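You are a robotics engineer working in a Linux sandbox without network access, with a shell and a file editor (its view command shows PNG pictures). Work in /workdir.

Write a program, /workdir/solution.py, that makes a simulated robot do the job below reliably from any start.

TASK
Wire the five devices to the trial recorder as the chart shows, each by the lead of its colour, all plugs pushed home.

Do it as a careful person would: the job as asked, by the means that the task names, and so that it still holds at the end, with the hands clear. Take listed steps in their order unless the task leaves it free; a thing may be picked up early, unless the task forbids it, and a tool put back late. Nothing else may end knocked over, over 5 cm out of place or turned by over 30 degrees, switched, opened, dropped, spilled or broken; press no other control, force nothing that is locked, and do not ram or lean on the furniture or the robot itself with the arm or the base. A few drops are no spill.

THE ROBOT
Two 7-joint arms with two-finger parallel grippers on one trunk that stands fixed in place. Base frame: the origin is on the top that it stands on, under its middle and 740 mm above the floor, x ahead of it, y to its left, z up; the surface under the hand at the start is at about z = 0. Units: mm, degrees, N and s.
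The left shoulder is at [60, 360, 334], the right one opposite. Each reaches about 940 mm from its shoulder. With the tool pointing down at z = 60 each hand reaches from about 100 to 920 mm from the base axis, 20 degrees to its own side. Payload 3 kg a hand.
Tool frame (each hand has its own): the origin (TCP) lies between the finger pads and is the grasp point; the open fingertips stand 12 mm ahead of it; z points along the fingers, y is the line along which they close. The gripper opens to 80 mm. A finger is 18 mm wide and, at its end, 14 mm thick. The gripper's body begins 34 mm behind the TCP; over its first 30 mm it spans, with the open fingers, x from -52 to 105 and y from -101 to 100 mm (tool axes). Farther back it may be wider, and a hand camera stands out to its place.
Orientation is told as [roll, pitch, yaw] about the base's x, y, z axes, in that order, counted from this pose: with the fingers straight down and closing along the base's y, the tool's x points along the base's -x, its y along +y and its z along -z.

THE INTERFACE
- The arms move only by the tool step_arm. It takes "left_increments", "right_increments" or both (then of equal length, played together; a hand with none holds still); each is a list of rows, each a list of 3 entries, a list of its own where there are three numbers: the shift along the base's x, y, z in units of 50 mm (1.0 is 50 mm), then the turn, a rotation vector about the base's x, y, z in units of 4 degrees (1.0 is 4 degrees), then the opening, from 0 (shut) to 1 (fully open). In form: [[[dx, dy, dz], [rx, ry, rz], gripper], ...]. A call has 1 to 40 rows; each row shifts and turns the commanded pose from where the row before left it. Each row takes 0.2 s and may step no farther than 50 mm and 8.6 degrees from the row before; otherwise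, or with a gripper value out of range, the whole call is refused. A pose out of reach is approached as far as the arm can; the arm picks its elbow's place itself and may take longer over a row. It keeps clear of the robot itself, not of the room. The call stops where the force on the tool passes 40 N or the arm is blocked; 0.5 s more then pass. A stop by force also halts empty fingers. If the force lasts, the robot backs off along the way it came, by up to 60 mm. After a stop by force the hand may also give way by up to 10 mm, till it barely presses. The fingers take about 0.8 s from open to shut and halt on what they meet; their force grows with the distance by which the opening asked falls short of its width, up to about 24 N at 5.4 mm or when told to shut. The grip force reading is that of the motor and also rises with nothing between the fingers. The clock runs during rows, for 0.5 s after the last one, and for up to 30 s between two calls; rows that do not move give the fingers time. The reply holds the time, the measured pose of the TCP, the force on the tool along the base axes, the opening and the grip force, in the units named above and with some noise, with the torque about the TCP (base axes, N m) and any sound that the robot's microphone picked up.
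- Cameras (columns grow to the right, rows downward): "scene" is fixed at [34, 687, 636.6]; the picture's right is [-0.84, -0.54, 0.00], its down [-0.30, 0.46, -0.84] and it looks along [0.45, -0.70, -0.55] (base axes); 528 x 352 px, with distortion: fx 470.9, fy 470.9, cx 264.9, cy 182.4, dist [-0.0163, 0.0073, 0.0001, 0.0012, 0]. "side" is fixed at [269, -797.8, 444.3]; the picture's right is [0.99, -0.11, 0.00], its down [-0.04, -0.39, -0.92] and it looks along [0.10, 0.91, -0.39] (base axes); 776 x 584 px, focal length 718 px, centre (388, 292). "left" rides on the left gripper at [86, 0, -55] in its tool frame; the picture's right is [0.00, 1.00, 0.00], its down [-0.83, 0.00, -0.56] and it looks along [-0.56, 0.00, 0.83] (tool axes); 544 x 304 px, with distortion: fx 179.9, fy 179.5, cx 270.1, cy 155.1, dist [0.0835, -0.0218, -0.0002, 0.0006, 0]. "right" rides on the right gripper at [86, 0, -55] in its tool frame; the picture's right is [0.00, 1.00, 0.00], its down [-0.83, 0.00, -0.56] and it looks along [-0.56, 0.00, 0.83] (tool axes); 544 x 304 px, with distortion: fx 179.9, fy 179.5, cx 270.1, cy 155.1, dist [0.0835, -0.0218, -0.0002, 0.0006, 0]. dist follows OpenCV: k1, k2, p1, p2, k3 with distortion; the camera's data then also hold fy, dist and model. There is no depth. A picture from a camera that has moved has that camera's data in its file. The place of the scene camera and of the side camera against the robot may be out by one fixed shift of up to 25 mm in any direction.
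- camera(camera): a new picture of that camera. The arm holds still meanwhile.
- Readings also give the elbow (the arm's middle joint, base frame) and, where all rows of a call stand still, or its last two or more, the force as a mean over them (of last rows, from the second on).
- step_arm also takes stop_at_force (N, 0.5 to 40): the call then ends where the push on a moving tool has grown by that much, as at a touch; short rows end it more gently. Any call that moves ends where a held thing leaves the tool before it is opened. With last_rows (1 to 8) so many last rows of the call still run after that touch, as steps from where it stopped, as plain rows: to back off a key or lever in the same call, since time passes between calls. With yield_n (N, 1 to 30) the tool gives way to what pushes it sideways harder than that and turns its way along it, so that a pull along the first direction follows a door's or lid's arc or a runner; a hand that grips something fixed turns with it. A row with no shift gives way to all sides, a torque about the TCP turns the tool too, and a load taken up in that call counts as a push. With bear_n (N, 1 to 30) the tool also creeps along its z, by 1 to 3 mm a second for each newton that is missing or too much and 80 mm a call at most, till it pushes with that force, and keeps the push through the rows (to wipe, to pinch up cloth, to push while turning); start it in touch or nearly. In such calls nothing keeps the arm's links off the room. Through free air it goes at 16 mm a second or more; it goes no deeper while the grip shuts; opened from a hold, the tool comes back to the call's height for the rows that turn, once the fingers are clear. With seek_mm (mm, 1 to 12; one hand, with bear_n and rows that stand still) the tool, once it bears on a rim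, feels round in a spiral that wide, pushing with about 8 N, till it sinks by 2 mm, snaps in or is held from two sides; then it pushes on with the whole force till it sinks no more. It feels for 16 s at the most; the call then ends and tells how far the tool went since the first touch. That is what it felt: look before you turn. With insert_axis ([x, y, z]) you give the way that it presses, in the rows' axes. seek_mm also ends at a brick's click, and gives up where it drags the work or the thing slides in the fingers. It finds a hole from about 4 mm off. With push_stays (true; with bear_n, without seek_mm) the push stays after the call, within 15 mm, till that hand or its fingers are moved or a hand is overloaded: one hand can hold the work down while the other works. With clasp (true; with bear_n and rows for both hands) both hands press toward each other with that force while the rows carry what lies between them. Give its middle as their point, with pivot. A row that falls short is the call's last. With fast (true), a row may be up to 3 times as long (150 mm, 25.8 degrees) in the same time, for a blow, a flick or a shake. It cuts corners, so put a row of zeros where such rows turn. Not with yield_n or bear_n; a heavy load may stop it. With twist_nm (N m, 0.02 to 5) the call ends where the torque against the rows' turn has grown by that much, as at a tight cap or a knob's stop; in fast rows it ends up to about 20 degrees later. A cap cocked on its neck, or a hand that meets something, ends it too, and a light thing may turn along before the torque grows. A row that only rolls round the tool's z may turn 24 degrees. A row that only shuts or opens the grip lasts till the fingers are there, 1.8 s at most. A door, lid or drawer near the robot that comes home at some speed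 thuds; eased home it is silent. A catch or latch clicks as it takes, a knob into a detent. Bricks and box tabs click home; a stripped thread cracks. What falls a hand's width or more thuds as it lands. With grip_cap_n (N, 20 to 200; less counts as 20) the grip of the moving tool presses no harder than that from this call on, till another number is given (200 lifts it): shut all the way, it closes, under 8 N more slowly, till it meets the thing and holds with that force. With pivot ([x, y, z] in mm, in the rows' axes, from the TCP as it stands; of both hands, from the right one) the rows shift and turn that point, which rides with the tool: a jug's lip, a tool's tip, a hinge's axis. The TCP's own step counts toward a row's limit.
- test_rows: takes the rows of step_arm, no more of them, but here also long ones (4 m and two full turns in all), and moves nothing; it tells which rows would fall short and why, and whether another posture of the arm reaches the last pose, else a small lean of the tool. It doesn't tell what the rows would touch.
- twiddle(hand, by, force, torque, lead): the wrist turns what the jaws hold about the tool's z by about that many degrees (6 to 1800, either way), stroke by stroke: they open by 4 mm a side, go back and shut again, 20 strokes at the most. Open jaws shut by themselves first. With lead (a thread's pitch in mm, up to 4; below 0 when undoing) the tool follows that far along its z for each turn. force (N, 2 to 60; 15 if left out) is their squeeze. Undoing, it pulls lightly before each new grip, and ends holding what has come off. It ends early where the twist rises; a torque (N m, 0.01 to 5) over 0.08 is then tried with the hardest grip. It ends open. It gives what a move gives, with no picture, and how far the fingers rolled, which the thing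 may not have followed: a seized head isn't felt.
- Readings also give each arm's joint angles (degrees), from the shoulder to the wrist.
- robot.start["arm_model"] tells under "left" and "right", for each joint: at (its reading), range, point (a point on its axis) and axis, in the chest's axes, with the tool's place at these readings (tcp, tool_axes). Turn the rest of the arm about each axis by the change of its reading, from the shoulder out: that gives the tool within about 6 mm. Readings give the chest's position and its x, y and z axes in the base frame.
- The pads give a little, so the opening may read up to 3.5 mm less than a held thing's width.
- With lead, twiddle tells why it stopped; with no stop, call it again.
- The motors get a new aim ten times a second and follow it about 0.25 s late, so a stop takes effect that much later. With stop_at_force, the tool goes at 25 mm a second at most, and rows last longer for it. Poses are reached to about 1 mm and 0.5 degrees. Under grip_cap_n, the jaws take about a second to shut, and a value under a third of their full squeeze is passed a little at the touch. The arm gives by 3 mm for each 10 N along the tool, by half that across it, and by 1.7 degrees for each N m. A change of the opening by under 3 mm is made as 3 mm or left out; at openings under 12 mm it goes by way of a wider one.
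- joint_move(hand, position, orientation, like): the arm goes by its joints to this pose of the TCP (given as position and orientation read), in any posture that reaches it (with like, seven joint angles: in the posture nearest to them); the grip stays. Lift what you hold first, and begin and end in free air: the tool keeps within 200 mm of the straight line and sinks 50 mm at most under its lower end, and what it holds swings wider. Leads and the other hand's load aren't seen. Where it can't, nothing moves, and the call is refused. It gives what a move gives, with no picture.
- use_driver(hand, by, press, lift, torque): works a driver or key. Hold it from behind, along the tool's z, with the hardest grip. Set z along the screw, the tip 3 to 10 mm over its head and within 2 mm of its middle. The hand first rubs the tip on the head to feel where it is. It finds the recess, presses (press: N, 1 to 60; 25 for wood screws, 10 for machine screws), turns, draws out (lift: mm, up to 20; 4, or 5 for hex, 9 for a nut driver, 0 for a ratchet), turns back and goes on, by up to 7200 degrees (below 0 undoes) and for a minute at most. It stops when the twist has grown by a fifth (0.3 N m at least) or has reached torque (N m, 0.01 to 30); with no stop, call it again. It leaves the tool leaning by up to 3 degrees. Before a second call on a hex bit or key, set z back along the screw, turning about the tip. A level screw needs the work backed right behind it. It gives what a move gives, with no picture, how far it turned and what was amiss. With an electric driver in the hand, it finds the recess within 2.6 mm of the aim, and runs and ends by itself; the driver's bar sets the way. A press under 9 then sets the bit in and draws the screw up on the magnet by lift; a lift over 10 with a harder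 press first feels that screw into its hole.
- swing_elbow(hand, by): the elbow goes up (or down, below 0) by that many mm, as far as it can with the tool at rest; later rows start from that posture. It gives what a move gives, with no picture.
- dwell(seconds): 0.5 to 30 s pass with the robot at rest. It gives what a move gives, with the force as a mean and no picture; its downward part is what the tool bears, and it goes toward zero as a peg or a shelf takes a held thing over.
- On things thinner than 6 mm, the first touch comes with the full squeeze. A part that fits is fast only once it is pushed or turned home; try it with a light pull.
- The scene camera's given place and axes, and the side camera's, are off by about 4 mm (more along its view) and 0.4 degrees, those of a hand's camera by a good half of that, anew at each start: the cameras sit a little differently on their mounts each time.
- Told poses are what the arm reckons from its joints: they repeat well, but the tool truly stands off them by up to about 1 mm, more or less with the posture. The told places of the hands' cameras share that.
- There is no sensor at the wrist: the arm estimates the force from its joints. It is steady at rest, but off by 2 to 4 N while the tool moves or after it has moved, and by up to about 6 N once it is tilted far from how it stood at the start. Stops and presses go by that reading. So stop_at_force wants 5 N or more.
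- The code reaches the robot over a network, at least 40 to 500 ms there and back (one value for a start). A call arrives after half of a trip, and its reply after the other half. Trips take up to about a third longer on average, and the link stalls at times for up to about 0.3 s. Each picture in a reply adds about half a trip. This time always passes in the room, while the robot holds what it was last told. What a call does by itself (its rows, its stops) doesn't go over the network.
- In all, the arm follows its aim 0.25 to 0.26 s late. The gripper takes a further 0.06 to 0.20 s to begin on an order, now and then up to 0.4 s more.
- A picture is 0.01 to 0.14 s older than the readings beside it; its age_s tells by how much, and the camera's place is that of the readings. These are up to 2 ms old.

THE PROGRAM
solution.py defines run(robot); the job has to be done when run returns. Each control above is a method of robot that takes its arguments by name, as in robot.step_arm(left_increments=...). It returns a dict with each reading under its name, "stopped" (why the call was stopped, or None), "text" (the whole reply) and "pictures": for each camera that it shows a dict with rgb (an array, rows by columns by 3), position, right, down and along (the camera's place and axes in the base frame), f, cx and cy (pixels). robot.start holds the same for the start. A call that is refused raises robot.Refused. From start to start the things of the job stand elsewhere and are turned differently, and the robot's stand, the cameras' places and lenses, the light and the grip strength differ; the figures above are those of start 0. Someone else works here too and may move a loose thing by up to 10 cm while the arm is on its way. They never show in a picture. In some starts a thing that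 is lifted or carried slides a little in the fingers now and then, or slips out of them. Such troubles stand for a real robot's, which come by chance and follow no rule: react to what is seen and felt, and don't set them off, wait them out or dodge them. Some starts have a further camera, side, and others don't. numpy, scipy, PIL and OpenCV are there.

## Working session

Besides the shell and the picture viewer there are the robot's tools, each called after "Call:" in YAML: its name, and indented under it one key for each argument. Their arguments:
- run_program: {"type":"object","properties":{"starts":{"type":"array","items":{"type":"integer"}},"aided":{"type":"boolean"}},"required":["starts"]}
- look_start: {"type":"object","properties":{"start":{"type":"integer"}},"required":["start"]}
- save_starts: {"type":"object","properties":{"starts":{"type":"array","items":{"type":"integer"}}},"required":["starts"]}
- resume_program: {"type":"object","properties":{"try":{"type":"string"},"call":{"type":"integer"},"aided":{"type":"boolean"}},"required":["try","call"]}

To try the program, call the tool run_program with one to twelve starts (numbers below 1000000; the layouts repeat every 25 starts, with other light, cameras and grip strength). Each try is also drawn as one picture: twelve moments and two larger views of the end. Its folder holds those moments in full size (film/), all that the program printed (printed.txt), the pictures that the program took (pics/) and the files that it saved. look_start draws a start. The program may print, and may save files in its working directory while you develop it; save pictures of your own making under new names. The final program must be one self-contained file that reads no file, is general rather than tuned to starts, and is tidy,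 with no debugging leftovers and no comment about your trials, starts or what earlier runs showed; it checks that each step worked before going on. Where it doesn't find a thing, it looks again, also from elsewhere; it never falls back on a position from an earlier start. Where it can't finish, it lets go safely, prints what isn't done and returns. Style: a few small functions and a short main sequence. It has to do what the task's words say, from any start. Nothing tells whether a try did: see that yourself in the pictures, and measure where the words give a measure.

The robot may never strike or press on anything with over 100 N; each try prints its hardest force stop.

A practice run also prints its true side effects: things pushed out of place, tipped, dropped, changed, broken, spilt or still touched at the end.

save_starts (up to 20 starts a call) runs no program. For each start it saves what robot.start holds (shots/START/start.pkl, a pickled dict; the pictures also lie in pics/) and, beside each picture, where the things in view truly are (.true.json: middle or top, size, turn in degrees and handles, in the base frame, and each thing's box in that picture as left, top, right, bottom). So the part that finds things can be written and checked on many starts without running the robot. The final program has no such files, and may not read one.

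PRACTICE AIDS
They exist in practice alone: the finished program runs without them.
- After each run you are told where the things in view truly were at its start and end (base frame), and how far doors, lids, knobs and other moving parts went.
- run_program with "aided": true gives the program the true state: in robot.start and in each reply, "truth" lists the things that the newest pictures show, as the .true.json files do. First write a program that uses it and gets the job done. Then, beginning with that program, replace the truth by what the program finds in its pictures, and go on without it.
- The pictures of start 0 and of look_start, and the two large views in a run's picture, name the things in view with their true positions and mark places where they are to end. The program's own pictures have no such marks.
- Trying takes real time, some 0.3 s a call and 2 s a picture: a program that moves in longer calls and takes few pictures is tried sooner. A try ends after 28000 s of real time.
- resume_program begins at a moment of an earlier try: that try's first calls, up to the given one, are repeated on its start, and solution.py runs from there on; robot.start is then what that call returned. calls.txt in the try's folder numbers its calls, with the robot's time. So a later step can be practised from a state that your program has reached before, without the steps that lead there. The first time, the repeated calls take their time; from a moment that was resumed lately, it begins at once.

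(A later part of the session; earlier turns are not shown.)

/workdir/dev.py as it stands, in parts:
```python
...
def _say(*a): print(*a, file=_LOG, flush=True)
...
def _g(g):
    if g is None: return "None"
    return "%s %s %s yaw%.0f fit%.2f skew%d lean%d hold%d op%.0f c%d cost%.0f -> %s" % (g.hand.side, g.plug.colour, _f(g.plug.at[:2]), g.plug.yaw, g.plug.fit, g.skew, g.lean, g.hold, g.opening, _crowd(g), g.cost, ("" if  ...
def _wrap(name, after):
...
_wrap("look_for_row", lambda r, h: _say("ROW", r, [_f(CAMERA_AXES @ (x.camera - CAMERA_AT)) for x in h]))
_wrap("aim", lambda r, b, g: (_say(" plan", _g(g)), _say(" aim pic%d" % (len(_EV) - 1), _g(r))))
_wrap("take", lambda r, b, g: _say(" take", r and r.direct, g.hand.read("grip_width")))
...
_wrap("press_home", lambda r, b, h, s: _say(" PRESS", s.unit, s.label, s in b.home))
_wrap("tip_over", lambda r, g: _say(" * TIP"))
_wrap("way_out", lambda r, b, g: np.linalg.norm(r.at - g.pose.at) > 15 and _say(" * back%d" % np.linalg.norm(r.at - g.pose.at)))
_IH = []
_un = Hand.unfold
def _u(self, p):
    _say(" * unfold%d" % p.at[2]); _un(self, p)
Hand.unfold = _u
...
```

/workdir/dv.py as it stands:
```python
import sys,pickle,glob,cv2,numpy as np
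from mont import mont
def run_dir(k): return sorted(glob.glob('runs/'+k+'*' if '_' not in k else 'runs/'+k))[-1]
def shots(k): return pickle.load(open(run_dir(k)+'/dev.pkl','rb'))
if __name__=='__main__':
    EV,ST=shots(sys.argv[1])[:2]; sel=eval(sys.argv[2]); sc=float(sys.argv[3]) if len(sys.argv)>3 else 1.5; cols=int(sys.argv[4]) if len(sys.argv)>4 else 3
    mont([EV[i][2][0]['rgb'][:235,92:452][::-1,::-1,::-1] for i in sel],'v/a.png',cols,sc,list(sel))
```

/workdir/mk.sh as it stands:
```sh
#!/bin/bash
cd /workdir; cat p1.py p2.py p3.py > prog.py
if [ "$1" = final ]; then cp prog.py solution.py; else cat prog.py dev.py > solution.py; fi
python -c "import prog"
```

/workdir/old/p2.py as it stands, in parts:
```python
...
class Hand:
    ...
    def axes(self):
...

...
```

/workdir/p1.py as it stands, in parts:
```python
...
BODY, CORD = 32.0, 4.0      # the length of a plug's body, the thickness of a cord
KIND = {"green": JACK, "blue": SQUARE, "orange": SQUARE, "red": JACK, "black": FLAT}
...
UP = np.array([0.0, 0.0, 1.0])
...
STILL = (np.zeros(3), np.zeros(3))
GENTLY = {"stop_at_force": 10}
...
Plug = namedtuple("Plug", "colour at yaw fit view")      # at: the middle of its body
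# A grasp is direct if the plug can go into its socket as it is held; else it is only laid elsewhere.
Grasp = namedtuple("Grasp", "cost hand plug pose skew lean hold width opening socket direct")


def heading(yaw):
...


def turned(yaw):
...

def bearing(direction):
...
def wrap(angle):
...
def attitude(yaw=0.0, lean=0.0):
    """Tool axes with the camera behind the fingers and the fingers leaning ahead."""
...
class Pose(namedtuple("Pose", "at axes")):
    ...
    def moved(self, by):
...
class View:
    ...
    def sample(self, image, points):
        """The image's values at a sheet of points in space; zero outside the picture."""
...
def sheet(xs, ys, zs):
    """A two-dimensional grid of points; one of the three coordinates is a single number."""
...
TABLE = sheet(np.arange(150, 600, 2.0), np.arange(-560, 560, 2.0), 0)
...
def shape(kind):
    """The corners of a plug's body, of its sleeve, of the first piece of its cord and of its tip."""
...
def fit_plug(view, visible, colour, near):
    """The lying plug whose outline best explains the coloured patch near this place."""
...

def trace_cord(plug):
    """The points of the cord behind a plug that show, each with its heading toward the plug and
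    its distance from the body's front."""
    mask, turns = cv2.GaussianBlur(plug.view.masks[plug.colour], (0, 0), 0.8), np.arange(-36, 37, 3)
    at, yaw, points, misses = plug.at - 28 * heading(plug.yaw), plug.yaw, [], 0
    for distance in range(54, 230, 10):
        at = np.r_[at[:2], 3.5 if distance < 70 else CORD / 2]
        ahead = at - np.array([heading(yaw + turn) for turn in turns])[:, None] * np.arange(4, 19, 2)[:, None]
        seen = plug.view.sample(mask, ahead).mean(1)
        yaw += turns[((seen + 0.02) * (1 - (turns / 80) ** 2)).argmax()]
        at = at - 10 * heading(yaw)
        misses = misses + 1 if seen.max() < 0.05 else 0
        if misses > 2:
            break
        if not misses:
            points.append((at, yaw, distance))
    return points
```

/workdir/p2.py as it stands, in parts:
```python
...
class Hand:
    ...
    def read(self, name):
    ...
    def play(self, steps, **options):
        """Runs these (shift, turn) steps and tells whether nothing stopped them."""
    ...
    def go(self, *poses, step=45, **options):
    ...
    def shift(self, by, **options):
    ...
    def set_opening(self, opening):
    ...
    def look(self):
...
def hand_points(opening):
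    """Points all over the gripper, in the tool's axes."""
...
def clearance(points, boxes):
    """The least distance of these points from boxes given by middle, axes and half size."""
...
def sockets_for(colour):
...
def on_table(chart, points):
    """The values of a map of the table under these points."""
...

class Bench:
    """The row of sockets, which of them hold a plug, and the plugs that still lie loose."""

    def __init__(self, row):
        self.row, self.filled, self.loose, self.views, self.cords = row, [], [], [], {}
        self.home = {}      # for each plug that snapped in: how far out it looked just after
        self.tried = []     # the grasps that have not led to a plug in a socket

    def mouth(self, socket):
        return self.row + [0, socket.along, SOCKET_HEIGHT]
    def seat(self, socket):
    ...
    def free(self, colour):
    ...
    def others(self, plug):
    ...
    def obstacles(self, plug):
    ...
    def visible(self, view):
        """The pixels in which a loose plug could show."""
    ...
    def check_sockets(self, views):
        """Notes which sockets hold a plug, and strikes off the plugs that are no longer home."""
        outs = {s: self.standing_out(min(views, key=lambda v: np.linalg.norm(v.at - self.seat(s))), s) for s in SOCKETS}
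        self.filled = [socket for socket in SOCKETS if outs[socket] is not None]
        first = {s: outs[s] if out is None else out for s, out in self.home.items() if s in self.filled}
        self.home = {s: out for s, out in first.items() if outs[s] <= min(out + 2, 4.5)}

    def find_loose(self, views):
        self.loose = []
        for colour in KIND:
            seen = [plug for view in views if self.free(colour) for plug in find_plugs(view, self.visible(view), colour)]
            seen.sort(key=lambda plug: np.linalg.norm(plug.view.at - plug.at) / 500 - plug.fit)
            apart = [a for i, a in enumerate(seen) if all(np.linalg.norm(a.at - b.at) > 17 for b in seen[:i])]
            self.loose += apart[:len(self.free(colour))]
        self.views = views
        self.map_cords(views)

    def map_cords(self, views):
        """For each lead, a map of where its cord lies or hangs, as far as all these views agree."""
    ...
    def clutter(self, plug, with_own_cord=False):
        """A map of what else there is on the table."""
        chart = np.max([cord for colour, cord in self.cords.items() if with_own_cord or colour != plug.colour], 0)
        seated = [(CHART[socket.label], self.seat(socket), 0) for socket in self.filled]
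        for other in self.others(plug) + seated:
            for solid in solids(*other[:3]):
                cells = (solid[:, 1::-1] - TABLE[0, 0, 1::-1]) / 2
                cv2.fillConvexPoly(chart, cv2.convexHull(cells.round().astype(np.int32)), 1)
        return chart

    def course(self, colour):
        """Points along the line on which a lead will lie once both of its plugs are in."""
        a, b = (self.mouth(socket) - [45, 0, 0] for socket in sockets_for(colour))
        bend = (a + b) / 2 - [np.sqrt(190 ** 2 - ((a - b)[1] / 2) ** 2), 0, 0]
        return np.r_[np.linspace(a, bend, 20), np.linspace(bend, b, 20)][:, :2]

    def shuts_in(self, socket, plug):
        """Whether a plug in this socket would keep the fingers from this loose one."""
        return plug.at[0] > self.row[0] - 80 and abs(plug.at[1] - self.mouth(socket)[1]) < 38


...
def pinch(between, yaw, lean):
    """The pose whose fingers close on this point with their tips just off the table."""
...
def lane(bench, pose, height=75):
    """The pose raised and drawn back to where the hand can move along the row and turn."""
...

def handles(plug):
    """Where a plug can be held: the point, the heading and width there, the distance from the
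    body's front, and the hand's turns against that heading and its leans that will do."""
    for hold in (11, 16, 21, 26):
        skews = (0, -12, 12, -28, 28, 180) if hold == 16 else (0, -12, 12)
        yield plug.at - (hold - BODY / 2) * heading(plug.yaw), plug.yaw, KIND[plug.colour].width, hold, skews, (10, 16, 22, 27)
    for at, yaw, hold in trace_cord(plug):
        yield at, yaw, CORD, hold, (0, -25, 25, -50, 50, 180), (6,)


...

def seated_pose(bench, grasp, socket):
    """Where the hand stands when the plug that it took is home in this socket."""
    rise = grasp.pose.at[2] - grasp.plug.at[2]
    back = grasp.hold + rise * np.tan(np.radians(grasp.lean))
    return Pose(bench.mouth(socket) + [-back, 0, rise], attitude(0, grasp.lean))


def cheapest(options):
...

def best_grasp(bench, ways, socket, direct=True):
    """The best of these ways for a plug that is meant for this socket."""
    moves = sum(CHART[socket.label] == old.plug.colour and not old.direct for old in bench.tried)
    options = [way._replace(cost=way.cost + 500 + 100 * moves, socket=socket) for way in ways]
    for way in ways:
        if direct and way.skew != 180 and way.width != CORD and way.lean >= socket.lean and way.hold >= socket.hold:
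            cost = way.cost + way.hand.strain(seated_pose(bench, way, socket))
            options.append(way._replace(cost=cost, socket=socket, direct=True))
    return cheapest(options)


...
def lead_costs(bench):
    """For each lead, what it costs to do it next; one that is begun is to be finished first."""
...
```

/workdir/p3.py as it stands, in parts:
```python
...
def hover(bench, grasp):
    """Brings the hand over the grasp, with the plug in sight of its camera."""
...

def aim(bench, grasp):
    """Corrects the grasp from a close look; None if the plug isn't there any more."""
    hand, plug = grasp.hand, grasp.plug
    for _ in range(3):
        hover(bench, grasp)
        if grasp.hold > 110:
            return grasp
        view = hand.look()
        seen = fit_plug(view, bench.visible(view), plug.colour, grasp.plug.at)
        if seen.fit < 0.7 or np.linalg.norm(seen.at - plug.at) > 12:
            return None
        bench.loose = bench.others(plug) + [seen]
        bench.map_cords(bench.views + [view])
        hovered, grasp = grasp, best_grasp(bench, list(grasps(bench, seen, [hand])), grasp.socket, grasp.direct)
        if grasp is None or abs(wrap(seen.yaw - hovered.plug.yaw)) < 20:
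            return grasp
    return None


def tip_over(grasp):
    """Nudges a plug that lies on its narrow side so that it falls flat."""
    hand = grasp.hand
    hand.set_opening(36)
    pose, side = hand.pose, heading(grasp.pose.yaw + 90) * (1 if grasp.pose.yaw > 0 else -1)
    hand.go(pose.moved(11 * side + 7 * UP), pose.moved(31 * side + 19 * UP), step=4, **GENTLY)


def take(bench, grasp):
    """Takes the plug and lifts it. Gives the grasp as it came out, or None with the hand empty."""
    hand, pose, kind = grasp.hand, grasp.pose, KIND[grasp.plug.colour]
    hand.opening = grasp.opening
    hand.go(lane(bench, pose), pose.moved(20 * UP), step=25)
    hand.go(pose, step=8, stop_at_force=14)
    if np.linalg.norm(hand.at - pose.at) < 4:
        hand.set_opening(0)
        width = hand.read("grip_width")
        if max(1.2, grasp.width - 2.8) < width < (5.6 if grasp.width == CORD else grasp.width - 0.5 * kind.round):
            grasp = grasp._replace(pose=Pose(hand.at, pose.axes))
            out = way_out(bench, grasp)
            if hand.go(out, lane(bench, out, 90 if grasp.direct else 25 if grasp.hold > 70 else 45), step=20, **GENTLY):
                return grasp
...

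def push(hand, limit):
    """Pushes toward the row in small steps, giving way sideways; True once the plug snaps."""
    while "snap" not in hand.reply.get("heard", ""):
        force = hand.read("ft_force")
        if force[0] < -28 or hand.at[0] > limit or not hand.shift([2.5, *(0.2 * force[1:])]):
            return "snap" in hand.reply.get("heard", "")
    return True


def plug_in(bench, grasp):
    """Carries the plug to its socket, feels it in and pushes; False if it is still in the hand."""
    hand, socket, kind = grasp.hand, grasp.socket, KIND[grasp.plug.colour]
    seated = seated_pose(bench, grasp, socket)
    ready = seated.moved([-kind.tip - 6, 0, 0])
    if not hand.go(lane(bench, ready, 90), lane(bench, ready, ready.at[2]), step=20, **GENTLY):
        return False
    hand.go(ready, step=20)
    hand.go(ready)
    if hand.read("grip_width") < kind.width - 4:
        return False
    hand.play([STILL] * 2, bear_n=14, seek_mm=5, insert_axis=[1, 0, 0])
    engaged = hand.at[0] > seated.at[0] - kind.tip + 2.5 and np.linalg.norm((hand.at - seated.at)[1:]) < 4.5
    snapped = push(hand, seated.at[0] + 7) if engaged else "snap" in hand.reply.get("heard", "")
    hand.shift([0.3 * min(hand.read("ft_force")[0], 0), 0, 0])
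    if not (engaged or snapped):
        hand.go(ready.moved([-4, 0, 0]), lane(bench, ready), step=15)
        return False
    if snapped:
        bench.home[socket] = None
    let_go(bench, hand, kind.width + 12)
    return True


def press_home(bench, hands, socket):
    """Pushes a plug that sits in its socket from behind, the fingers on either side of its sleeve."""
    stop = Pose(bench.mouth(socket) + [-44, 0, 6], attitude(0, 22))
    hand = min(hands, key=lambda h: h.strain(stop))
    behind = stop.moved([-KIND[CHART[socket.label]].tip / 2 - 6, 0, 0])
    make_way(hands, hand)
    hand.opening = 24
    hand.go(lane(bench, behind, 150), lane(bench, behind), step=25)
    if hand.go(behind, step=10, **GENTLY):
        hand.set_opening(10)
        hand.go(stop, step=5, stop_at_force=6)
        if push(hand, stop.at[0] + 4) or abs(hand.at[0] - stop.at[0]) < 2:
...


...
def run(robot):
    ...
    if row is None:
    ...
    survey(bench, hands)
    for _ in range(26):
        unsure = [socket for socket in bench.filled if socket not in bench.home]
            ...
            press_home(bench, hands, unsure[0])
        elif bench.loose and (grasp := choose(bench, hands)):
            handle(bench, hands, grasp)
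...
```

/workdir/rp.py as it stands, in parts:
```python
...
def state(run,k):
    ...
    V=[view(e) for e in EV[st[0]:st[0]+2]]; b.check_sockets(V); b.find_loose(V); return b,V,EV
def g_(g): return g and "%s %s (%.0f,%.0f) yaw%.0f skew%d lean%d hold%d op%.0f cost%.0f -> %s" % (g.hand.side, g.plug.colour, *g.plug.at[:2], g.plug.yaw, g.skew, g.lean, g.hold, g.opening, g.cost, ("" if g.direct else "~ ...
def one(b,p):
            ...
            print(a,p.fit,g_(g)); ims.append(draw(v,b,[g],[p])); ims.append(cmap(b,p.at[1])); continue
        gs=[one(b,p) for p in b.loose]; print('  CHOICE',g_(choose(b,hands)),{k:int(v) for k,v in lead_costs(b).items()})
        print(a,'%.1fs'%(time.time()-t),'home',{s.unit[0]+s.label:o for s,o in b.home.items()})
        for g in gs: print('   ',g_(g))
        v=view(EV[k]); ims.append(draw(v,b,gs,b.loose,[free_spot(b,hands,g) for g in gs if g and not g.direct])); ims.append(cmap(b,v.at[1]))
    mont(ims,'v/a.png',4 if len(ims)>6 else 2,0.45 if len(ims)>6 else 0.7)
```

```bash
cd /workdir && mkdir -p old17 && cp p1.py p2.py p3.py dev.py old17/ && python - <<'EOF'
import re
def sub(f,a,b):
    s=open(f).read(); assert s.count(a)==1,(f,a,s.count(a)); open(f,'w').write(s.replace(a,b))
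def between(f,a,b,new):
    s=open(f).read(); i=s.index(a); j=s.index(b,i) if b else len(s); open(f,'w').write(s[:i]+new+s[j:])

# ---- p1
sub('p1.py','''# A grasp is direct if the plug can go into its socket as it is held; else it is only laid elsewhere.
Grasp = namedtuple("Grasp", "cost hand plug pose skew lean hold width opening socket direct")''',
'''# A grasp is direct if the plug can go into its socket as it is held; else it is only laid elsewhere.
# back: the shift that first draws it out from under other cords.
Grasp = namedtuple("Grasp", "cost hand plug pose skew lean hold width opening back socket direct")''')
between('p1.py','def trace_cord',None,'''def trace_cord(plug):
    """The points of the cord behind a plug that show, each with its heading toward the plug and
    its distance from the body's front.  Where other cords hide it, it is taken to run on beneath."""
    masks, turns = plug.view.masks, np.arange(-36, 37, 3)
    own, hiding = (cv2.GaussianBlur(mask, (0, 0), 0.8) for mask in (masks[plug.colour], sum(masks.values())))
    at, yaw, points, misses = plug.at - 28 * heading(plug.yaw), plug.yaw, [], 0
    for distance in range(54, 230, 10):
        at = np.r_[at[:2], 3.5 if distance < 70 else CORD / 2]
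        ahead = at - np.array([heading(yaw + turn) for turn in turns])[:, None] * np.arange(4, 19, 2)[:, None]
        seen, hidden = (plug.view.sample(mask, ahead).mean(1) for mask in (own, hiding))
        best = ((seen + 0.05 * hidden + 0.02) * (1 - (turns / 80) ** 2)).argmax()
        yaw += turns[best]
        at = at - 10 * heading(yaw)
        misses = 0 if seen[best] > 0.05 else misses + (1 if hidden[best] < 0.2 else 0.25)
        if misses > 2:
            break
        if not misses:
            points.append((at, yaw, distance))
    return points
''')

# ---- p2
sub('p2.py','''class Bench:
    """The row''','''def cells(points):
    """The places of these points in a map of the table, as OpenCV draws them."""
    return ((points[:, 1::-1] - TABLE[0, 0, 1::-1]) / 2).round().astype(np.int32)


def course(row, colour):
    """A map of the distance from the line on which a lead will lie once both of its plugs are in."""
    a, b = (socket.along for socket in sockets_for(colour))
    half = abs(a - b) / 2
    depth = 60 + np.sqrt(155 ** 2 - (half - 28) ** 2)
    line = np.array([[0, half], [-60, half], [-depth, 28], [-depth, -28], [-60, -half], [0, -half]])
    chart = cv2.polylines(np.ones(TABLE.shape[:2], np.uint8), [cells(line + row[:2] + [0, (a + b) / 2])], False, 0)
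    return 2 * cv2.distanceTransform(chart, cv2.DIST_L2, 5)


class Bench:
    """The row''')
sub('p2.py','''        self.home = {}      # for each plug that snapped in: how far out it looked just after
''','''        self.courses = {colour: course(row, colour) for colour in KIND}
        self.order = ()     # the order in which the remaining leads are meant to be done
        self.home = {}      # for each plug that snapped in: how far out it looked just after
''')
sub('p2.py','if outs[s] <= min(out + 2, 4.5)}','if outs[s] <= min(out + 1.5, 4.5)}')
sub('p2.py','''            seen.sort(key=lambda plug: np.linalg.norm(plug.view.at - plug.at) / 500 - plug.fit)
            apart = [a for i, a in enumerate(seen) if all(np.linalg.norm(a.at - b.at) > 17 for b in seen[:i])]
            self.loose += apart[:len(self.free(colour))]
''','''            apart = []
            for plug in sorted(seen, key=lambda p: np.linalg.norm(p.view.at - p.at) / 500 - p.fit):
                if all(np.linalg.norm(plug.at - p.at) > (12 if plug.view is p.view else 17) for p in apart):
                    apart.append(plug)
            self.loose += apart[:len(self.free(colour))]
''')
sub('p2.py','''                cells = (solid[:, 1::-1] - TABLE[0, 0, 1::-1]) / 2
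                cv2.fillConvexPoly(chart, cv2.convexHull(cells.round().astype(np.int32)), 1)
''','''                cv2.fillConvexPoly(chart, cv2.convexHull(cells(solid)), 1)
''')
between('p2.py','    def course(self, colour)','    def shuts_in','')
between('p2.py','def handles(plug)','def seated_pose','''def handles(plug, cord):
    """Where a plug can be held: the point, the heading and width there, the distance from the
    body's front, and the hand's turns against that heading and its leans that will do."""
    for hold in (11, 16, 21, 26):
        skews = (0, -12, 12, -28, 28, 180) if hold == 16 else (0, -12, 12)
        yield plug.at - (hold - BODY / 2) * heading(plug.yaw), plug.yaw, KIND[plug.colour].width, hold, skews, (10, 16, 22, 27)
    for at, yaw, hold in cord:
        yield at, yaw, CORD, hold, (0, -25, 25, -50, 50, 180), (6,)


def crossings(chart, plug, cord):
    """The distances from the body's front at which something else crosses a plug or its cord."""
    kind, found = KIND[plug.colour], []
    straight = [(plug.at - (d - BODY / 2) * heading(plug.yaw), plug.yaw, d) for d in np.arange(-kind.tip - 2, 50, 3)]
    for at, yaw, distance in straight + [(at + d * heading(yaw), yaw, hold - d) for at, yaw, hold in cord for d in (3, 0, -3)]:
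        half = kind.width / 2 if 0 <= distance <= BODY else CORD
        patch = on_table(chart, at + sheet(np.arange(-4, 5), [-half - 5, -half / 2, 0, half / 2, half + 5], 0) @ turned(yaw))
        if max(patch[4, 1:4].max(), patch[:, [0, 4]].max(0).min()) > 0.5:
            found.append(distance)
    return np.array(found)


def way_out(chart, plug, crossed, between, along, width, hold):
    """The shift that draws a plug, held here, out from under what crosses it, and a cost for what might catch."""
    last = crossed[crossed < hold].max(initial=-np.inf)
    back = np.clip(last + KIND[plug.colour].tip + 10, 70 * (width == CORD), 130)
    swept = sheet(-np.linspace(12, 12 + back, 40), np.linspace(-1, 1, 9) * (width / 2 + 12), 0) @ turned(along) + between
    cost = 1500 * any(abs(crossed - hold) < 11) + 300 * (last > BODY + 3) + 0.5 * back
    return -back * heading(along), cost + 700 * (back > 0) * on_table(chart, swept).max()


def crowding(chart, pose, width, opening):
    """A cost for cords under the fingers, and a higher one for a cord that crosses between them."""
    def strips(along, across):
        return on_table(chart, np.array([sheet(along, side * across, 10) for side in (1, -1)]) @ pose.axes.T + pose.at)

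    under = strips(np.linspace(-11, 11, 9), np.linspace(width / 2, opening / 2 + 14, 12)).mean()
    crossing = strips(np.linspace(-13, 13, 14), width / 2 + np.array([3, 5, 7])).max((1, 2)).min()
    return 300 * np.tanh(under / 0.15) + 500 * crossing


def grasps(bench, plug, hands):
    """All ways to take this plug that keep the hand clear of everything rigid, each with a cost."""
    boxes, charts = bench.obstacles(plug), {own: bench.clutter(plug, own) for own in (False, True)}
    cord = trace_cord(plug)
    crossed = crossings(charts[False], plug, cord)
    failed = [old for old in bench.tried if np.linalg.norm(old.plug.at - plug.at) < 12]
    for between, along, width, hold, skews, leans in handles(plug, cord):
        back, risk = way_out(charts[False], plug, crossed, between, along, width, hold)
        for skew, lean, spare in product(skews, leans, (6, 13)):
            yaw, slant = wrap(along + skew), abs(np.sin(np.radians(skew)))
            pose, opening = pinch(between, yaw, lean), max(13, width + spare + 34 * slant)
            points = hand_points(opening) @ pose.axes.T + pose.at
            above = points + 20 * UP
            room = clearance(np.r_[points, above, above + (lane(bench, pose).at - pose.at - 20 * UP) / 2], boxes)
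            if room < 2 or abs(yaw) > 100 or (pose.at + back)[0] > max(pose.at[0], bench.row[0] - 90):
                continue
            cost = risk + crowding(charts[width != CORD], pose, width, opening) * (3 if width == CORD else 1)
            cost += 250 * slant + 12 * max(0, 7 - room) + 2 * lean + 2 * abs(hold - 16) - 3 * spare
            cost += max(0, abs(yaw) - 45) + 200 * (skew == 180)
            cost += sum(200 * (old.width == width) + 100 * (abs(old.hold - hold) < 12) for old in failed)
            for hand in hands:
                strain = max(hand.strain(pose), hand.strain(pose.moved(back)) / 2)
                yield Grasp(cost + strain, hand, plug, pose, skew, lean, hold, width, opening, back, None, False)


''')
between('p2.py','def best_grasp',None,'''def best_grasp(bench, ways, socket):
    """The best of these ways for a plug that is meant for this socket or, without one, is only in the way."""
    moves = sum(old.plug.colour == way.plug.colour and not old.direct for old in bench.tried for way in ways[:1])
    options = [way._replace(cost=way.cost + 500 + 100 * moves, socket=socket) for way in ways]
    for way in ways:
        if socket and way.skew != 180 and way.width != CORD and way.lean >= socket.lean and way.hold >= socket.hold:
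            cost = way.cost + way.hand.strain(lane(bench, seated_pose(bench, way, socket)))
            options.append(way._replace(cost=cost, socket=socket, direct=True))
    return cheapest(options)


# ---------------------------------------------------------------- choosing the next plug

def along_plug(colour, at, yaw):
    """Points along a lying plug, from behind its sleeve to the middle of its tip."""
    return at[..., None, :] + np.linspace(-34, (BODY + KIND[colour].tip) / 2, 8)[:, None] * heading(yaw)


def burial(bench, colour, plug):
    """How surely the finished lead of this colour would cover or shut in a loose plug of another (0 to 1)."""
    distance = on_table(bench.courses[colour], along_plug(*plug[:3])).min()
    return max(np.clip((32 - distance) / 16, 0, 1), any(bench.shuts_in(socket, plug) for socket in bench.free(colour)))


def lead_orders(bench):
    """For each lead, the cost of the best order that starts with it, and that order."""
    colours, best = [colour for colour in KIND if bench.free(colour)], {}
    harm = {(a, b): sum(burial(bench, a, plug) for plug in bench.loose if plug.colour == b) for a, b in permutations(colours, 2)}
    for order in permutations(colours):
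        cost = 300 * sum(harm[pair] for pair in combinations(order, 2)) + 1500 * len(bench.free(order[0]))
        cost += 100 * sum(old.plug.colour == order[0] for old in bench.tried)
        best[order[0]] = min(best.get(order[0], (np.inf,)), (cost, order))
    return best


def end_cost(bench, plug, socket):
    """A cost for dragging the lead's other plug along, or for crossing over it."""
    for other in bench.others(plug):
        if other.colour == plug.colour:
            side, goal = np.sign(plug.at[1] - other.at[1]), bench.mouth(socket)[1]
            crossed = socket != max(sockets_for(plug.colour), key=lambda s: side * s.along)
            over = np.clip(45 - side * (goal - other.at[1]), 0, 100)
            return 900 * crossed + 5 * over + 0.6 * abs(goal - plug.at[1]) + 400 * bench.shuts_in(socket, other)
    return 0


def in_the_way(bench, grasp, plug):
    if plug.colour == grasp.plug.colour:
        return plug is not grasp.plug and bench.shuts_in(grasp.socket, plug)
    return burial(bench, grasp.plug.colour, plug) > 0.5


def choose(bench, hands):
    """The next grasp: on the plug whose turn it is, or first on one that its lead would bury."""
    orders, options = lead_orders(bench), []
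    ways = [list(grasps(bench, plug, hands)) for plug in bench.loose]
    for plug, found in zip(bench.loose, ways):
        for socket in bench.free(plug.colour) if found else ():
            grasp = best_grasp(bench, found, socket)
            options.append(grasp._replace(cost=grasp.cost + orders[plug.colour][0] + end_cost(bench, plug, socket)))
    if not options:
        return None
    grasp = cheapest(options)
    bench.order = orders[grasp.plug.colour][1]
    rescues = [best_grasp(bench, found, None) for plug, found in zip(bench.loose, ways)
               if found and grasp.direct and in_the_way(bench, grasp, plug)]
    return cheapest([rescue for rescue in rescues if rescue.cost < 1300]) or grasp


def free_spot(bench, hands, grasp):
    """A bare place near the plug that no earlier lead will cover, from which a hand can bring it to its socket."""
    plug, spots, clutter = grasp.plug, TABLE[::2, ::2], bench.clutter(grasp.plug)
    socket = grasp.socket or min(bench.free(plug.colour), key=lambda s: abs(bench.mouth(s)[1] - plug.at[1]))
    start, leaning = plug.at + grasp.back, attitude(0, max(10, socket.lean))
    lying, path = along_plug(plug.colour, spots, 0), np.linspace(start, spots, 40, axis=2)
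    cost = np.linalg.norm(spots - start, axis=2) + 0.2 * abs(spots[..., 1] - bench.mouth(socket)[1])
    cost += 8 * np.maximum(0, spots[..., 0] - bench.row[0] + 88 + 25 * bool(grasp.socket))
    cost += 2500 * on_table(cv2.GaussianBlur(clutter, (0, 0), 8), lying[:, :, 2:]).max(2)
    cost += 150 * on_table(cv2.dilate(clutter, np.ones((3, 3))), path[:, :, 4:]).max(2)
    cost += np.min([hand.strain(Pose(spots, leaning)) + hand.strain(Pose(bench.seat(socket), leaning)) for hand in hands], 0)
    for weight, colour in zip((25, 6, 6, 6), bench.order[:bench.order.index(plug.colour)]):
        cost += weight * np.clip(36 - on_table(bench.courses[colour], lying).min(2), 0, 20)
    for other in bench.others(plug):
        if other.colour == plug.colour:
            cost += 200 * ((spots[..., 1] > other.at[1]) != (plug.at[1] > other.at[1]))
    return spots[np.unravel_index(cost.argmin(), cost.shape)]
''')

# ---- p3
between('p3.py','def aim(','def push(','''def aim(bench, grasp):
    """Corrects the grasp from a close look; None if the plug isn't there any more."""
    hand, plug = grasp.hand, grasp.plug
    for _ in range(3):
        hover(bench, grasp)
        if grasp.hold > 110:
            return grasp
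        view = hand.look()
        seen = fit_plug(view, bench.visible(view), plug.colour, grasp.plug.at)
        if seen.fit < 0.7 or np.linalg.norm(seen.at - plug.at) > 12:
            return grasp if grasp.width == CORD else None
        bench.loose = bench.others(plug) + [seen]
        bench.map_cords(bench.views + [view])
        hovered, grasp = grasp, best_grasp(bench, list(grasps(bench, seen, [hand])), grasp.socket)
        if grasp is None or abs(wrap(seen.yaw - hovered.plug.yaw)) < 20:
            return grasp
    return None


def tip_over(grasp, side):
    """Rolls a plug that stands on its narrow side between the fingers flat, with one fingertip on its top."""
    hand, kind = grasp.hand, KIND[grasp.plug.colour]
    hand.set_opening(kind.height + 12)
    start, across = hand.pose, side * heading(grasp.pose.yaw + 90)
    above = start.moved((kind.width + 4) * UP)
    arc = [start.moved(((kind.width - 1) * np.array([np.sin(a), np.cos(a)]) - [6, 2]) @ [across, UP])
           for a in np.radians([-15, 5, 25, 45, 60])]
    hand.go(above, above.moved(-11 * across), step=10)
    hand.go(*arc, arc[-1].moved(15 * across + 15 * UP), step=4, stop_at_force=25)


def take(bench, grasp):
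    """Takes the plug and lifts it, or only drags it clear by its cord.  Gives the grasp as it came
    out, or None with the hand empty."""
    hand, pose, kind = grasp.hand, grasp.pose, KIND[grasp.plug.colour]
    hand.opening = grasp.opening
    hand.go(lane(bench, pose), pose.moved(20 * UP), step=25)
    hand.go(pose, step=8, stop_at_force=14)
    if np.linalg.norm(hand.at - pose.at) < 4:
        hand.set_opening(0)
        width, held = hand.read("grip_width"), grasp._replace(pose=Pose(hand.at, pose.axes))
        out = held.pose.moved(5 * UP + grasp.back)
        if grasp.width == CORD:
            if 1.2 < width < 5.6:
                hand.go(out, step=20, stop_at_force=7)
        elif kind.width - 2.8 < width < kind.width - 0.5 * kind.round:
            if hand.go(out, lane(bench, out, 90 if grasp.direct else 45), step=20, **GENTLY):
                return held
            hand.go(Pose(np.r_[(hand.at + pose.at)[:2] / 2, pose.at[2] + 3], pose.axes), step=10, **GENTLY)
        elif abs(width - kind.height + 0.7) < 1.2 and not kind.round:
            tip_over(grasp, (-1) ** sum(old.plug.colour == grasp.plug.colour for old in bench.tried))
    let_go(bench, hand, grasp.opening)
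    return None


def let_go(bench, hand, opening):
    """Opens the fingers and rises; if they catch on a cord, follows its pull to slacken it and tries again."""
    hand.set_opening(opening)
    low = hand.pose.moved([-6, 0, 22])
    for _ in range(3):
        if hand.go(low, lane(bench, low, 130), step=25, stop_at_force=8):
            return
        pull = hand.read("ft_force") + [3, 0, 0]
        low = lane(bench, Pose(hand.at + 50 * heading(bearing(pull)), attitude(0, 25)), 60)


def lay(bench, grasp, spot):
    """Lays the plug down on this spot, turned toward the row as far as the wrist allows."""
    hand, flip = grasp.hand, 180 * (grasp.skew == 180)
    yaw = -80 * np.sign(grasp.plug.yaw) if flip else 0
    pose = pinch(spot - (grasp.hold - BODY / 2) * heading(yaw + flip) + grasp.plug.at[2] * UP, yaw, grasp.lean)
    if not hand.go(lane(bench, pose, max(hand.at[2], 45)), step=20, **GENTLY):
        pose = lane(bench, Pose(0.8 * hand.at + 0.2 * grasp.pose.at, hand.pose.axes), pose.at[2])
    hand.go(pose.moved(2 * UP), step=10, **GENTLY)
    let_go(bench, hand, grasp.width + 10)


''')
between('p3.py','def plug_in(','def press_home(','''def plug_in(bench, grasp):
    """Carries the plug to its socket, feels it in and pushes; False if it is still in the hand."""
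    hand, socket, kind = grasp.hand, grasp.socket, KIND[grasp.plug.colour]
    seated = seated_pose(bench, grasp, socket)
    ready = seated.moved([-kind.tip - 6, 0, 0])
    if not hand.go(lane(bench, ready, 90), lane(bench, ready, ready.at[2]), step=20, **GENTLY):
        return False
    hand.go(ready, step=20)
    for reach in (5, 8):
        hand.go(ready)
        if hand.read("grip_width") < kind.width - 4 or np.linalg.norm(hand.at - ready.at) > 4:
            break
        hand.play([STILL] * 2, bear_n=14, seek_mm=reach, insert_axis=[1, 0, 0])
        engaged = hand.at[0] > seated.at[0] - kind.tip / 2 - 2 and np.linalg.norm((hand.at - seated.at)[1:]) < 4.5
        snapped = push(hand, seated.at[0] + 7, 28 if engaged else 20)
        hand.shift([0.3 * min(hand.read("ft_force")[0], 0), 0, 0])
        if snapped:
            bench.home[socket] = None
        if engaged or snapped:
            let_go(bench, hand, kind.width + 12)
            return True
        hand.shift([ready.at[0] - hand.at[0], 0, 0])
    hand.go(ready.moved([-4, 0, 0]), lane(bench, ready), step=15)
    return False


''')
sub('p3.py','def push(hand, limit):','def push(hand, limit, most=28):')
sub('p3.py','force[0] < -28','force[0] < -most')
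sub('p3.py','range(26)','range(45)')
sub('p3.py','elif bench.loose and (grasp := choose(bench, hands)):','elif grasp := choose(bench, hands):')

# ---- dev
sub('dev.py','''("" if g.direct else "~") + g.socket.unit[:3] + g.socket.label)''','''("" if g.direct else "~") + (g.socket.unit[:3] + g.socket.label if g.socket else "aside"))''')
between('dev.py','_wrap("way_out"','_IH = []','')
sub('dev.py','''_say(" aim pic%d" % (len(_EV) - 1), _g(r))))''','''_say(" aim pic%d" % (len(_EV) - 1), _g(r)), r and r.back.any() and _say(" * back%d" % np.linalg.norm(r.back))))''')
sub('dev.py','lambda r, g: _say(" * TIP")','lambda r, g, s: _say(" * TIP%d" % s)')
sub('dev.py','''_say(" * unfold%d" % p.at[2])''','''p.at[2] < 250 and _say(" * unfold%d" % p.at[2])''')
sub('rp.py','''("" if g.direct else "~")+g.socket.unit[:3] + g.socket.label)''','''("" if g.direct else "~")+(g.socket.unit[:3] + g.socket.label if g.socket else 'aside')+' back%d'%np.linalg.norm(g.back))''')
sub('rp.py','''{k:int(v) for k,v in lead_costs(b).items()})''','''b.order)''')
sub('rp.py','''[free_spot(b,hands,g) for g in gs if g and not g.direct]''','''[free_spot(b,hands,g) for g in [choose(b,hands)] if g and not g.direct]''')
EOF
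./mk.sh
cat > t7.py <<'EOF'
# first choices + evacuations on stored first surveys
from rp import *
import glob
for a in sys.argv[1:]:
    run,k=a.split(':'); b,V,EV=state(run,int(k)); t=time.time(); g=choose(b,hands); t=time.time()-t
    print(a,'%.1fs'%t,g_(g),[c[:3] for c in b.order], free_spot(b,hands,g)[:2] if g and not g.direct and g.width!=CORD else '')
EOF
python t7.py 017_start{0,1,2,4,5,6,7,10,11,12,13,14}:8 013_start{3,8,9}:8 017_start2:{32,38,56,68} 017_start11:{29,38} 017_start14:{36,42} 017_start6:63 017_start4:{37,57,125}
```

```text
Traceback (most recent call last):
  File "/workdir/t7.py", line 5, in <module>
    run,k=a.split(':'); b,V,EV=state(run,int(k)); t=time.time(); g=choose(b,hands); t=time.time()-t
                                                                   ~~~~~~^^^^^^^^^
  File "/workdir/prog.py", line 684, in choose
    ways = [list(grasps(bench, plug, hands)) for plug in bench.loose]
            ~~~~^^^^^^^^^^^^^^^^^^^^^^^^^^^^
  File "/workdir/prog.py", line 600, in grasps
    back, risk = way_out(charts[False], plug, crossed, between, along, width, hold)
                 ~~~~~~~^^^^^^^^^^^^^^^^^^^^^^^^^^^^^^^^^^^^^^^^^^^^^^^^^^^^^^^^^^^
  File "/workdir/prog.py", line 576, in way_out
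    last = crossed[crossed < hold].max(initial=-np.inf)
OverflowError: cannot convert float infinity to integer
```

```bash
cd /workdir && sed -i 's/    return np.array(found)$/    return np.array(found, float)/' p2.py && ./mk.sh && python t7.py 017_start{0,1,2,4,5,6,7,10,11,12,13,14}:8 013_start{3,8,9}:8 017_start2:{32,38,56,68} 017_start11:{29,38} 017_start14:{36,42} 017_start6:63 017_start4:{37,57,125}
```

```text
017_start0:8 4.5s right black (452,-191) yaw-27 skew0 lean16 hold26 op34 cost531 -> ~aside back0 ['red', 'bla', 'gre', 'blu', 'ora'] [ 402. -148.]
017_start1:8 4.3s right blue (329,271) yaw36 skew0 lean10 hold16 op30 cost511 -> ~aside back0 ['gre', 'bla', 'ora', 'blu', 'red'] [430. 268.]
017_start2:8 4.2s right orange (387,-47) yaw17 skew0 lean10 hold16 op30 cost496 -> ~aside back0 ['blu', 'gre', 'ora', 'bla', 'red'] [326. -52.]
017_start4:8 4.1s right red (444,-322) yaw-33 skew0 lean16 hold26 op28 cost561 -> ~aside back0 ['bla', 'gre', 'ora', 'blu', 'red'] [ 418. -396.]
017_start5:8 4.2s right black (427,-201) yaw-19 skew0 lean10 hold16 op34 cost510 -> ~aside back0 ['red', 'bla', 'blu', 'gre', 'ora'] [ 422. -232.]
017_start6:8 3.8s left orange (430,10) yaw-25 skew0 lean10 hold16 op30 cost498 -> ~aside back0 ['blu', 'gre', 'ora', 'bla', 'red'] [330. -32.]
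017_start7:8 4.4s left green (384,113) yaw14 skew0 lean10 hold16 op28 cost3719 -> recMIC back0 ['gre', 'bla', 'blu', 'ora', 'red'] 
017_start10:8 3.6s left green (417,146) yaw-8 skew0 lean10 hold16 op28 cost3652 -> recMIC back0 ['gre', 'bla', 'blu', 'ora', 'red'] 
017_start11:8 3.6s right red (435,-249) yaw-29 skew0 lean10 hold16 op28 cost505 -> ~aside back0 ['bla', 'gre', 'ora', 'blu', 'red'] [ 422. -296.]
017_start12:8 4.2s left blue (434,279) yaw34 skew0 lean10 hold21 op30 cost496 -> ~aside back0 ['gre', 'blu', 'ora', 'bla', 'red'] [354. 316.]
017_start13:8 3.8s left blue (369,140) yaw33 skew0 lean10 hold16 op30 cost493 -> ~aside back0 ['gre', 'ora', 'blu', 'red', 'bla'] [298. 112.]
017_start14:8 3.8s left blue (402,338) yaw32 skew0 lean10 hold16 op30 cost483 -> ~aside back0 ['gre', 'ora', 'blu', 'red', 'bla'] [366. 340.]
013_start3:8 3.5s right blue (323,198) yaw17 skew0 lean10 hold11 op30 cost535 -> ~aside back0 ['gre', 'ora', 'bla', 'blu', 'red'] [222. 248.]
013_start8:8 3.8s left red (325,-265) yaw37 skew0 lean10 hold16 op28 cost513 -> ~aside back0 ['bla', 'gre', 'ora', 'blu', 'red'] [ 298. -256.]
013_start9:8 3.9s right red (450,-308) yaw-36 skew12 lean10 hold26 op35 cost583 -> ~aside back0 ['bla', 'gre', 'ora', 'blu', 'red'] [ 342. -292.]
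017_start2:32 0.7s left blue (340,186) yaw2 skew0 lean10 hold11 op23 cost3594 -> ~devCAM back0 ['blu'] [258. 220.]
017_start2:38 0.7s right blue (328,215) yaw9 skew0 lean10 hold11 op23 cost3735 -> ~devCAM back0 ['blu'] [238. 220.]
017_start2:56 0.6s right blue (328,210) yaw2 skew0 lean6 hold54 op17 cost3618 -> ~devCAM back70 ['blu'] 
017_start2:68 0.7s right blue (328,210) yaw3 skew0 lean6 hold54 op17 cost3621 -> ~devCAM back70 ['blu'] 
017_start11:29 1.0s right black (361,-58) yaw-2 skew0 lean6 hold94 op17 cost2484 -> ~devSCREEN back76 ['bla', 'blu'] 
017_start11:38 0.2s None [] 
017_start14:36 0.5s left black (406,-103) yaw-21 skew0 lean6 hold164 op17 cost4256 -> ~devSCREEN back76 ['bla'] 
017_start14:42 0.4s left black (394,-104) yaw6 skew0 lean6 hold144 op17 cost2617 -> ~devSCREEN back130 ['bla'] 
017_start6:63 0.3s left red (332,-292) yaw-124 skew28 lean16 hold16 op44 cost3825 -> recSTOP back0 ['red'] 
017_start4:37 1.0s right red (434,-310) yaw-68 skew28 lean27 hold16 op44 cost3950 -> recSTOP back8 ['red', 'gre'] 
017_start4:57 0.9s right red (435,-311) yaw-69 skew28 lean27 hold16 op44 cost3883 -> recSTOP back0 ['red', 'gre'] 
017_start4:125 0.7s left red (365,-272) yaw-28 skew0 lean6 hold84 op17 cost3801 -> ~devSTOP back70 ['red'] 
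```

```bash
cd /workdir && python - <<'EOF'
exec(open('/dev/stdin').read()) if 0 else None
def sub(f,a,b):
    s=open(f).read(); assert s.count(a)==1,(f,a,s.count(a)); open(f,'w').write(s.replace(a,b))
sub('p2.py',' + 88 + 25 * bool(grasp.socket))',' + 88)')
sub('p2.py','cost += 150 * on_table(cv2.dilate','cost += 300 * on_table(cv2.dilate')
EOF
cat > ed.py <<'EOF'
def sub(f,a,b):
    s=open(f).read(); assert s.count(a)==1,(f,a,s.count(a)); open(f,'w').write(s.replace(a,b))
def between(f,a,b,new):
    s=open(f).read(); i=s.index(a); j=s.index(b,i) if b else len(s); open(f,'w').write(s[:i]+new+s[j:])
EOF
./mk.sh; python rp.py 017_start11:39 017_start6:64 017_start4:38 017_start14:43 | grep -v "home" | cut -c1-150
```

```text
  CHOICE None ()
    None
  CHOICE left red (332,-292) yaw-124 skew28 lean16 hold16 op44 cost3825 -> recSTOP back0 ('red',)
    left red (332,-292) yaw-124 skew28 lean16 hold16 op44 cost825 -> recSTOP back0
  CHOICE right red (434,-310) yaw-68 skew28 lean27 hold16 op44 cost3950 -> recSTOP back8 ('red', 'green')
    left green (332,81) yaw22 skew0 lean6 hold104 op17 cost1482 -> ~devMIC back103
    left green (345,36) yaw21 skew0 lean6 hold84 op17 cost1145 -> ~devMIC back74
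    right red (434,-310) yaw-68 skew28 lean27 hold16 op44 cost950 -> recSTOP back8
  CHOICE left black (394,-104) yaw6 skew0 lean6 hold144 op17 cost2617 -> ~devSCREEN back130 ('black',)
    left black (394,-104) yaw6 skew0 lean6 hold144 op17 cost1117 -> ~devSCREEN back130
```

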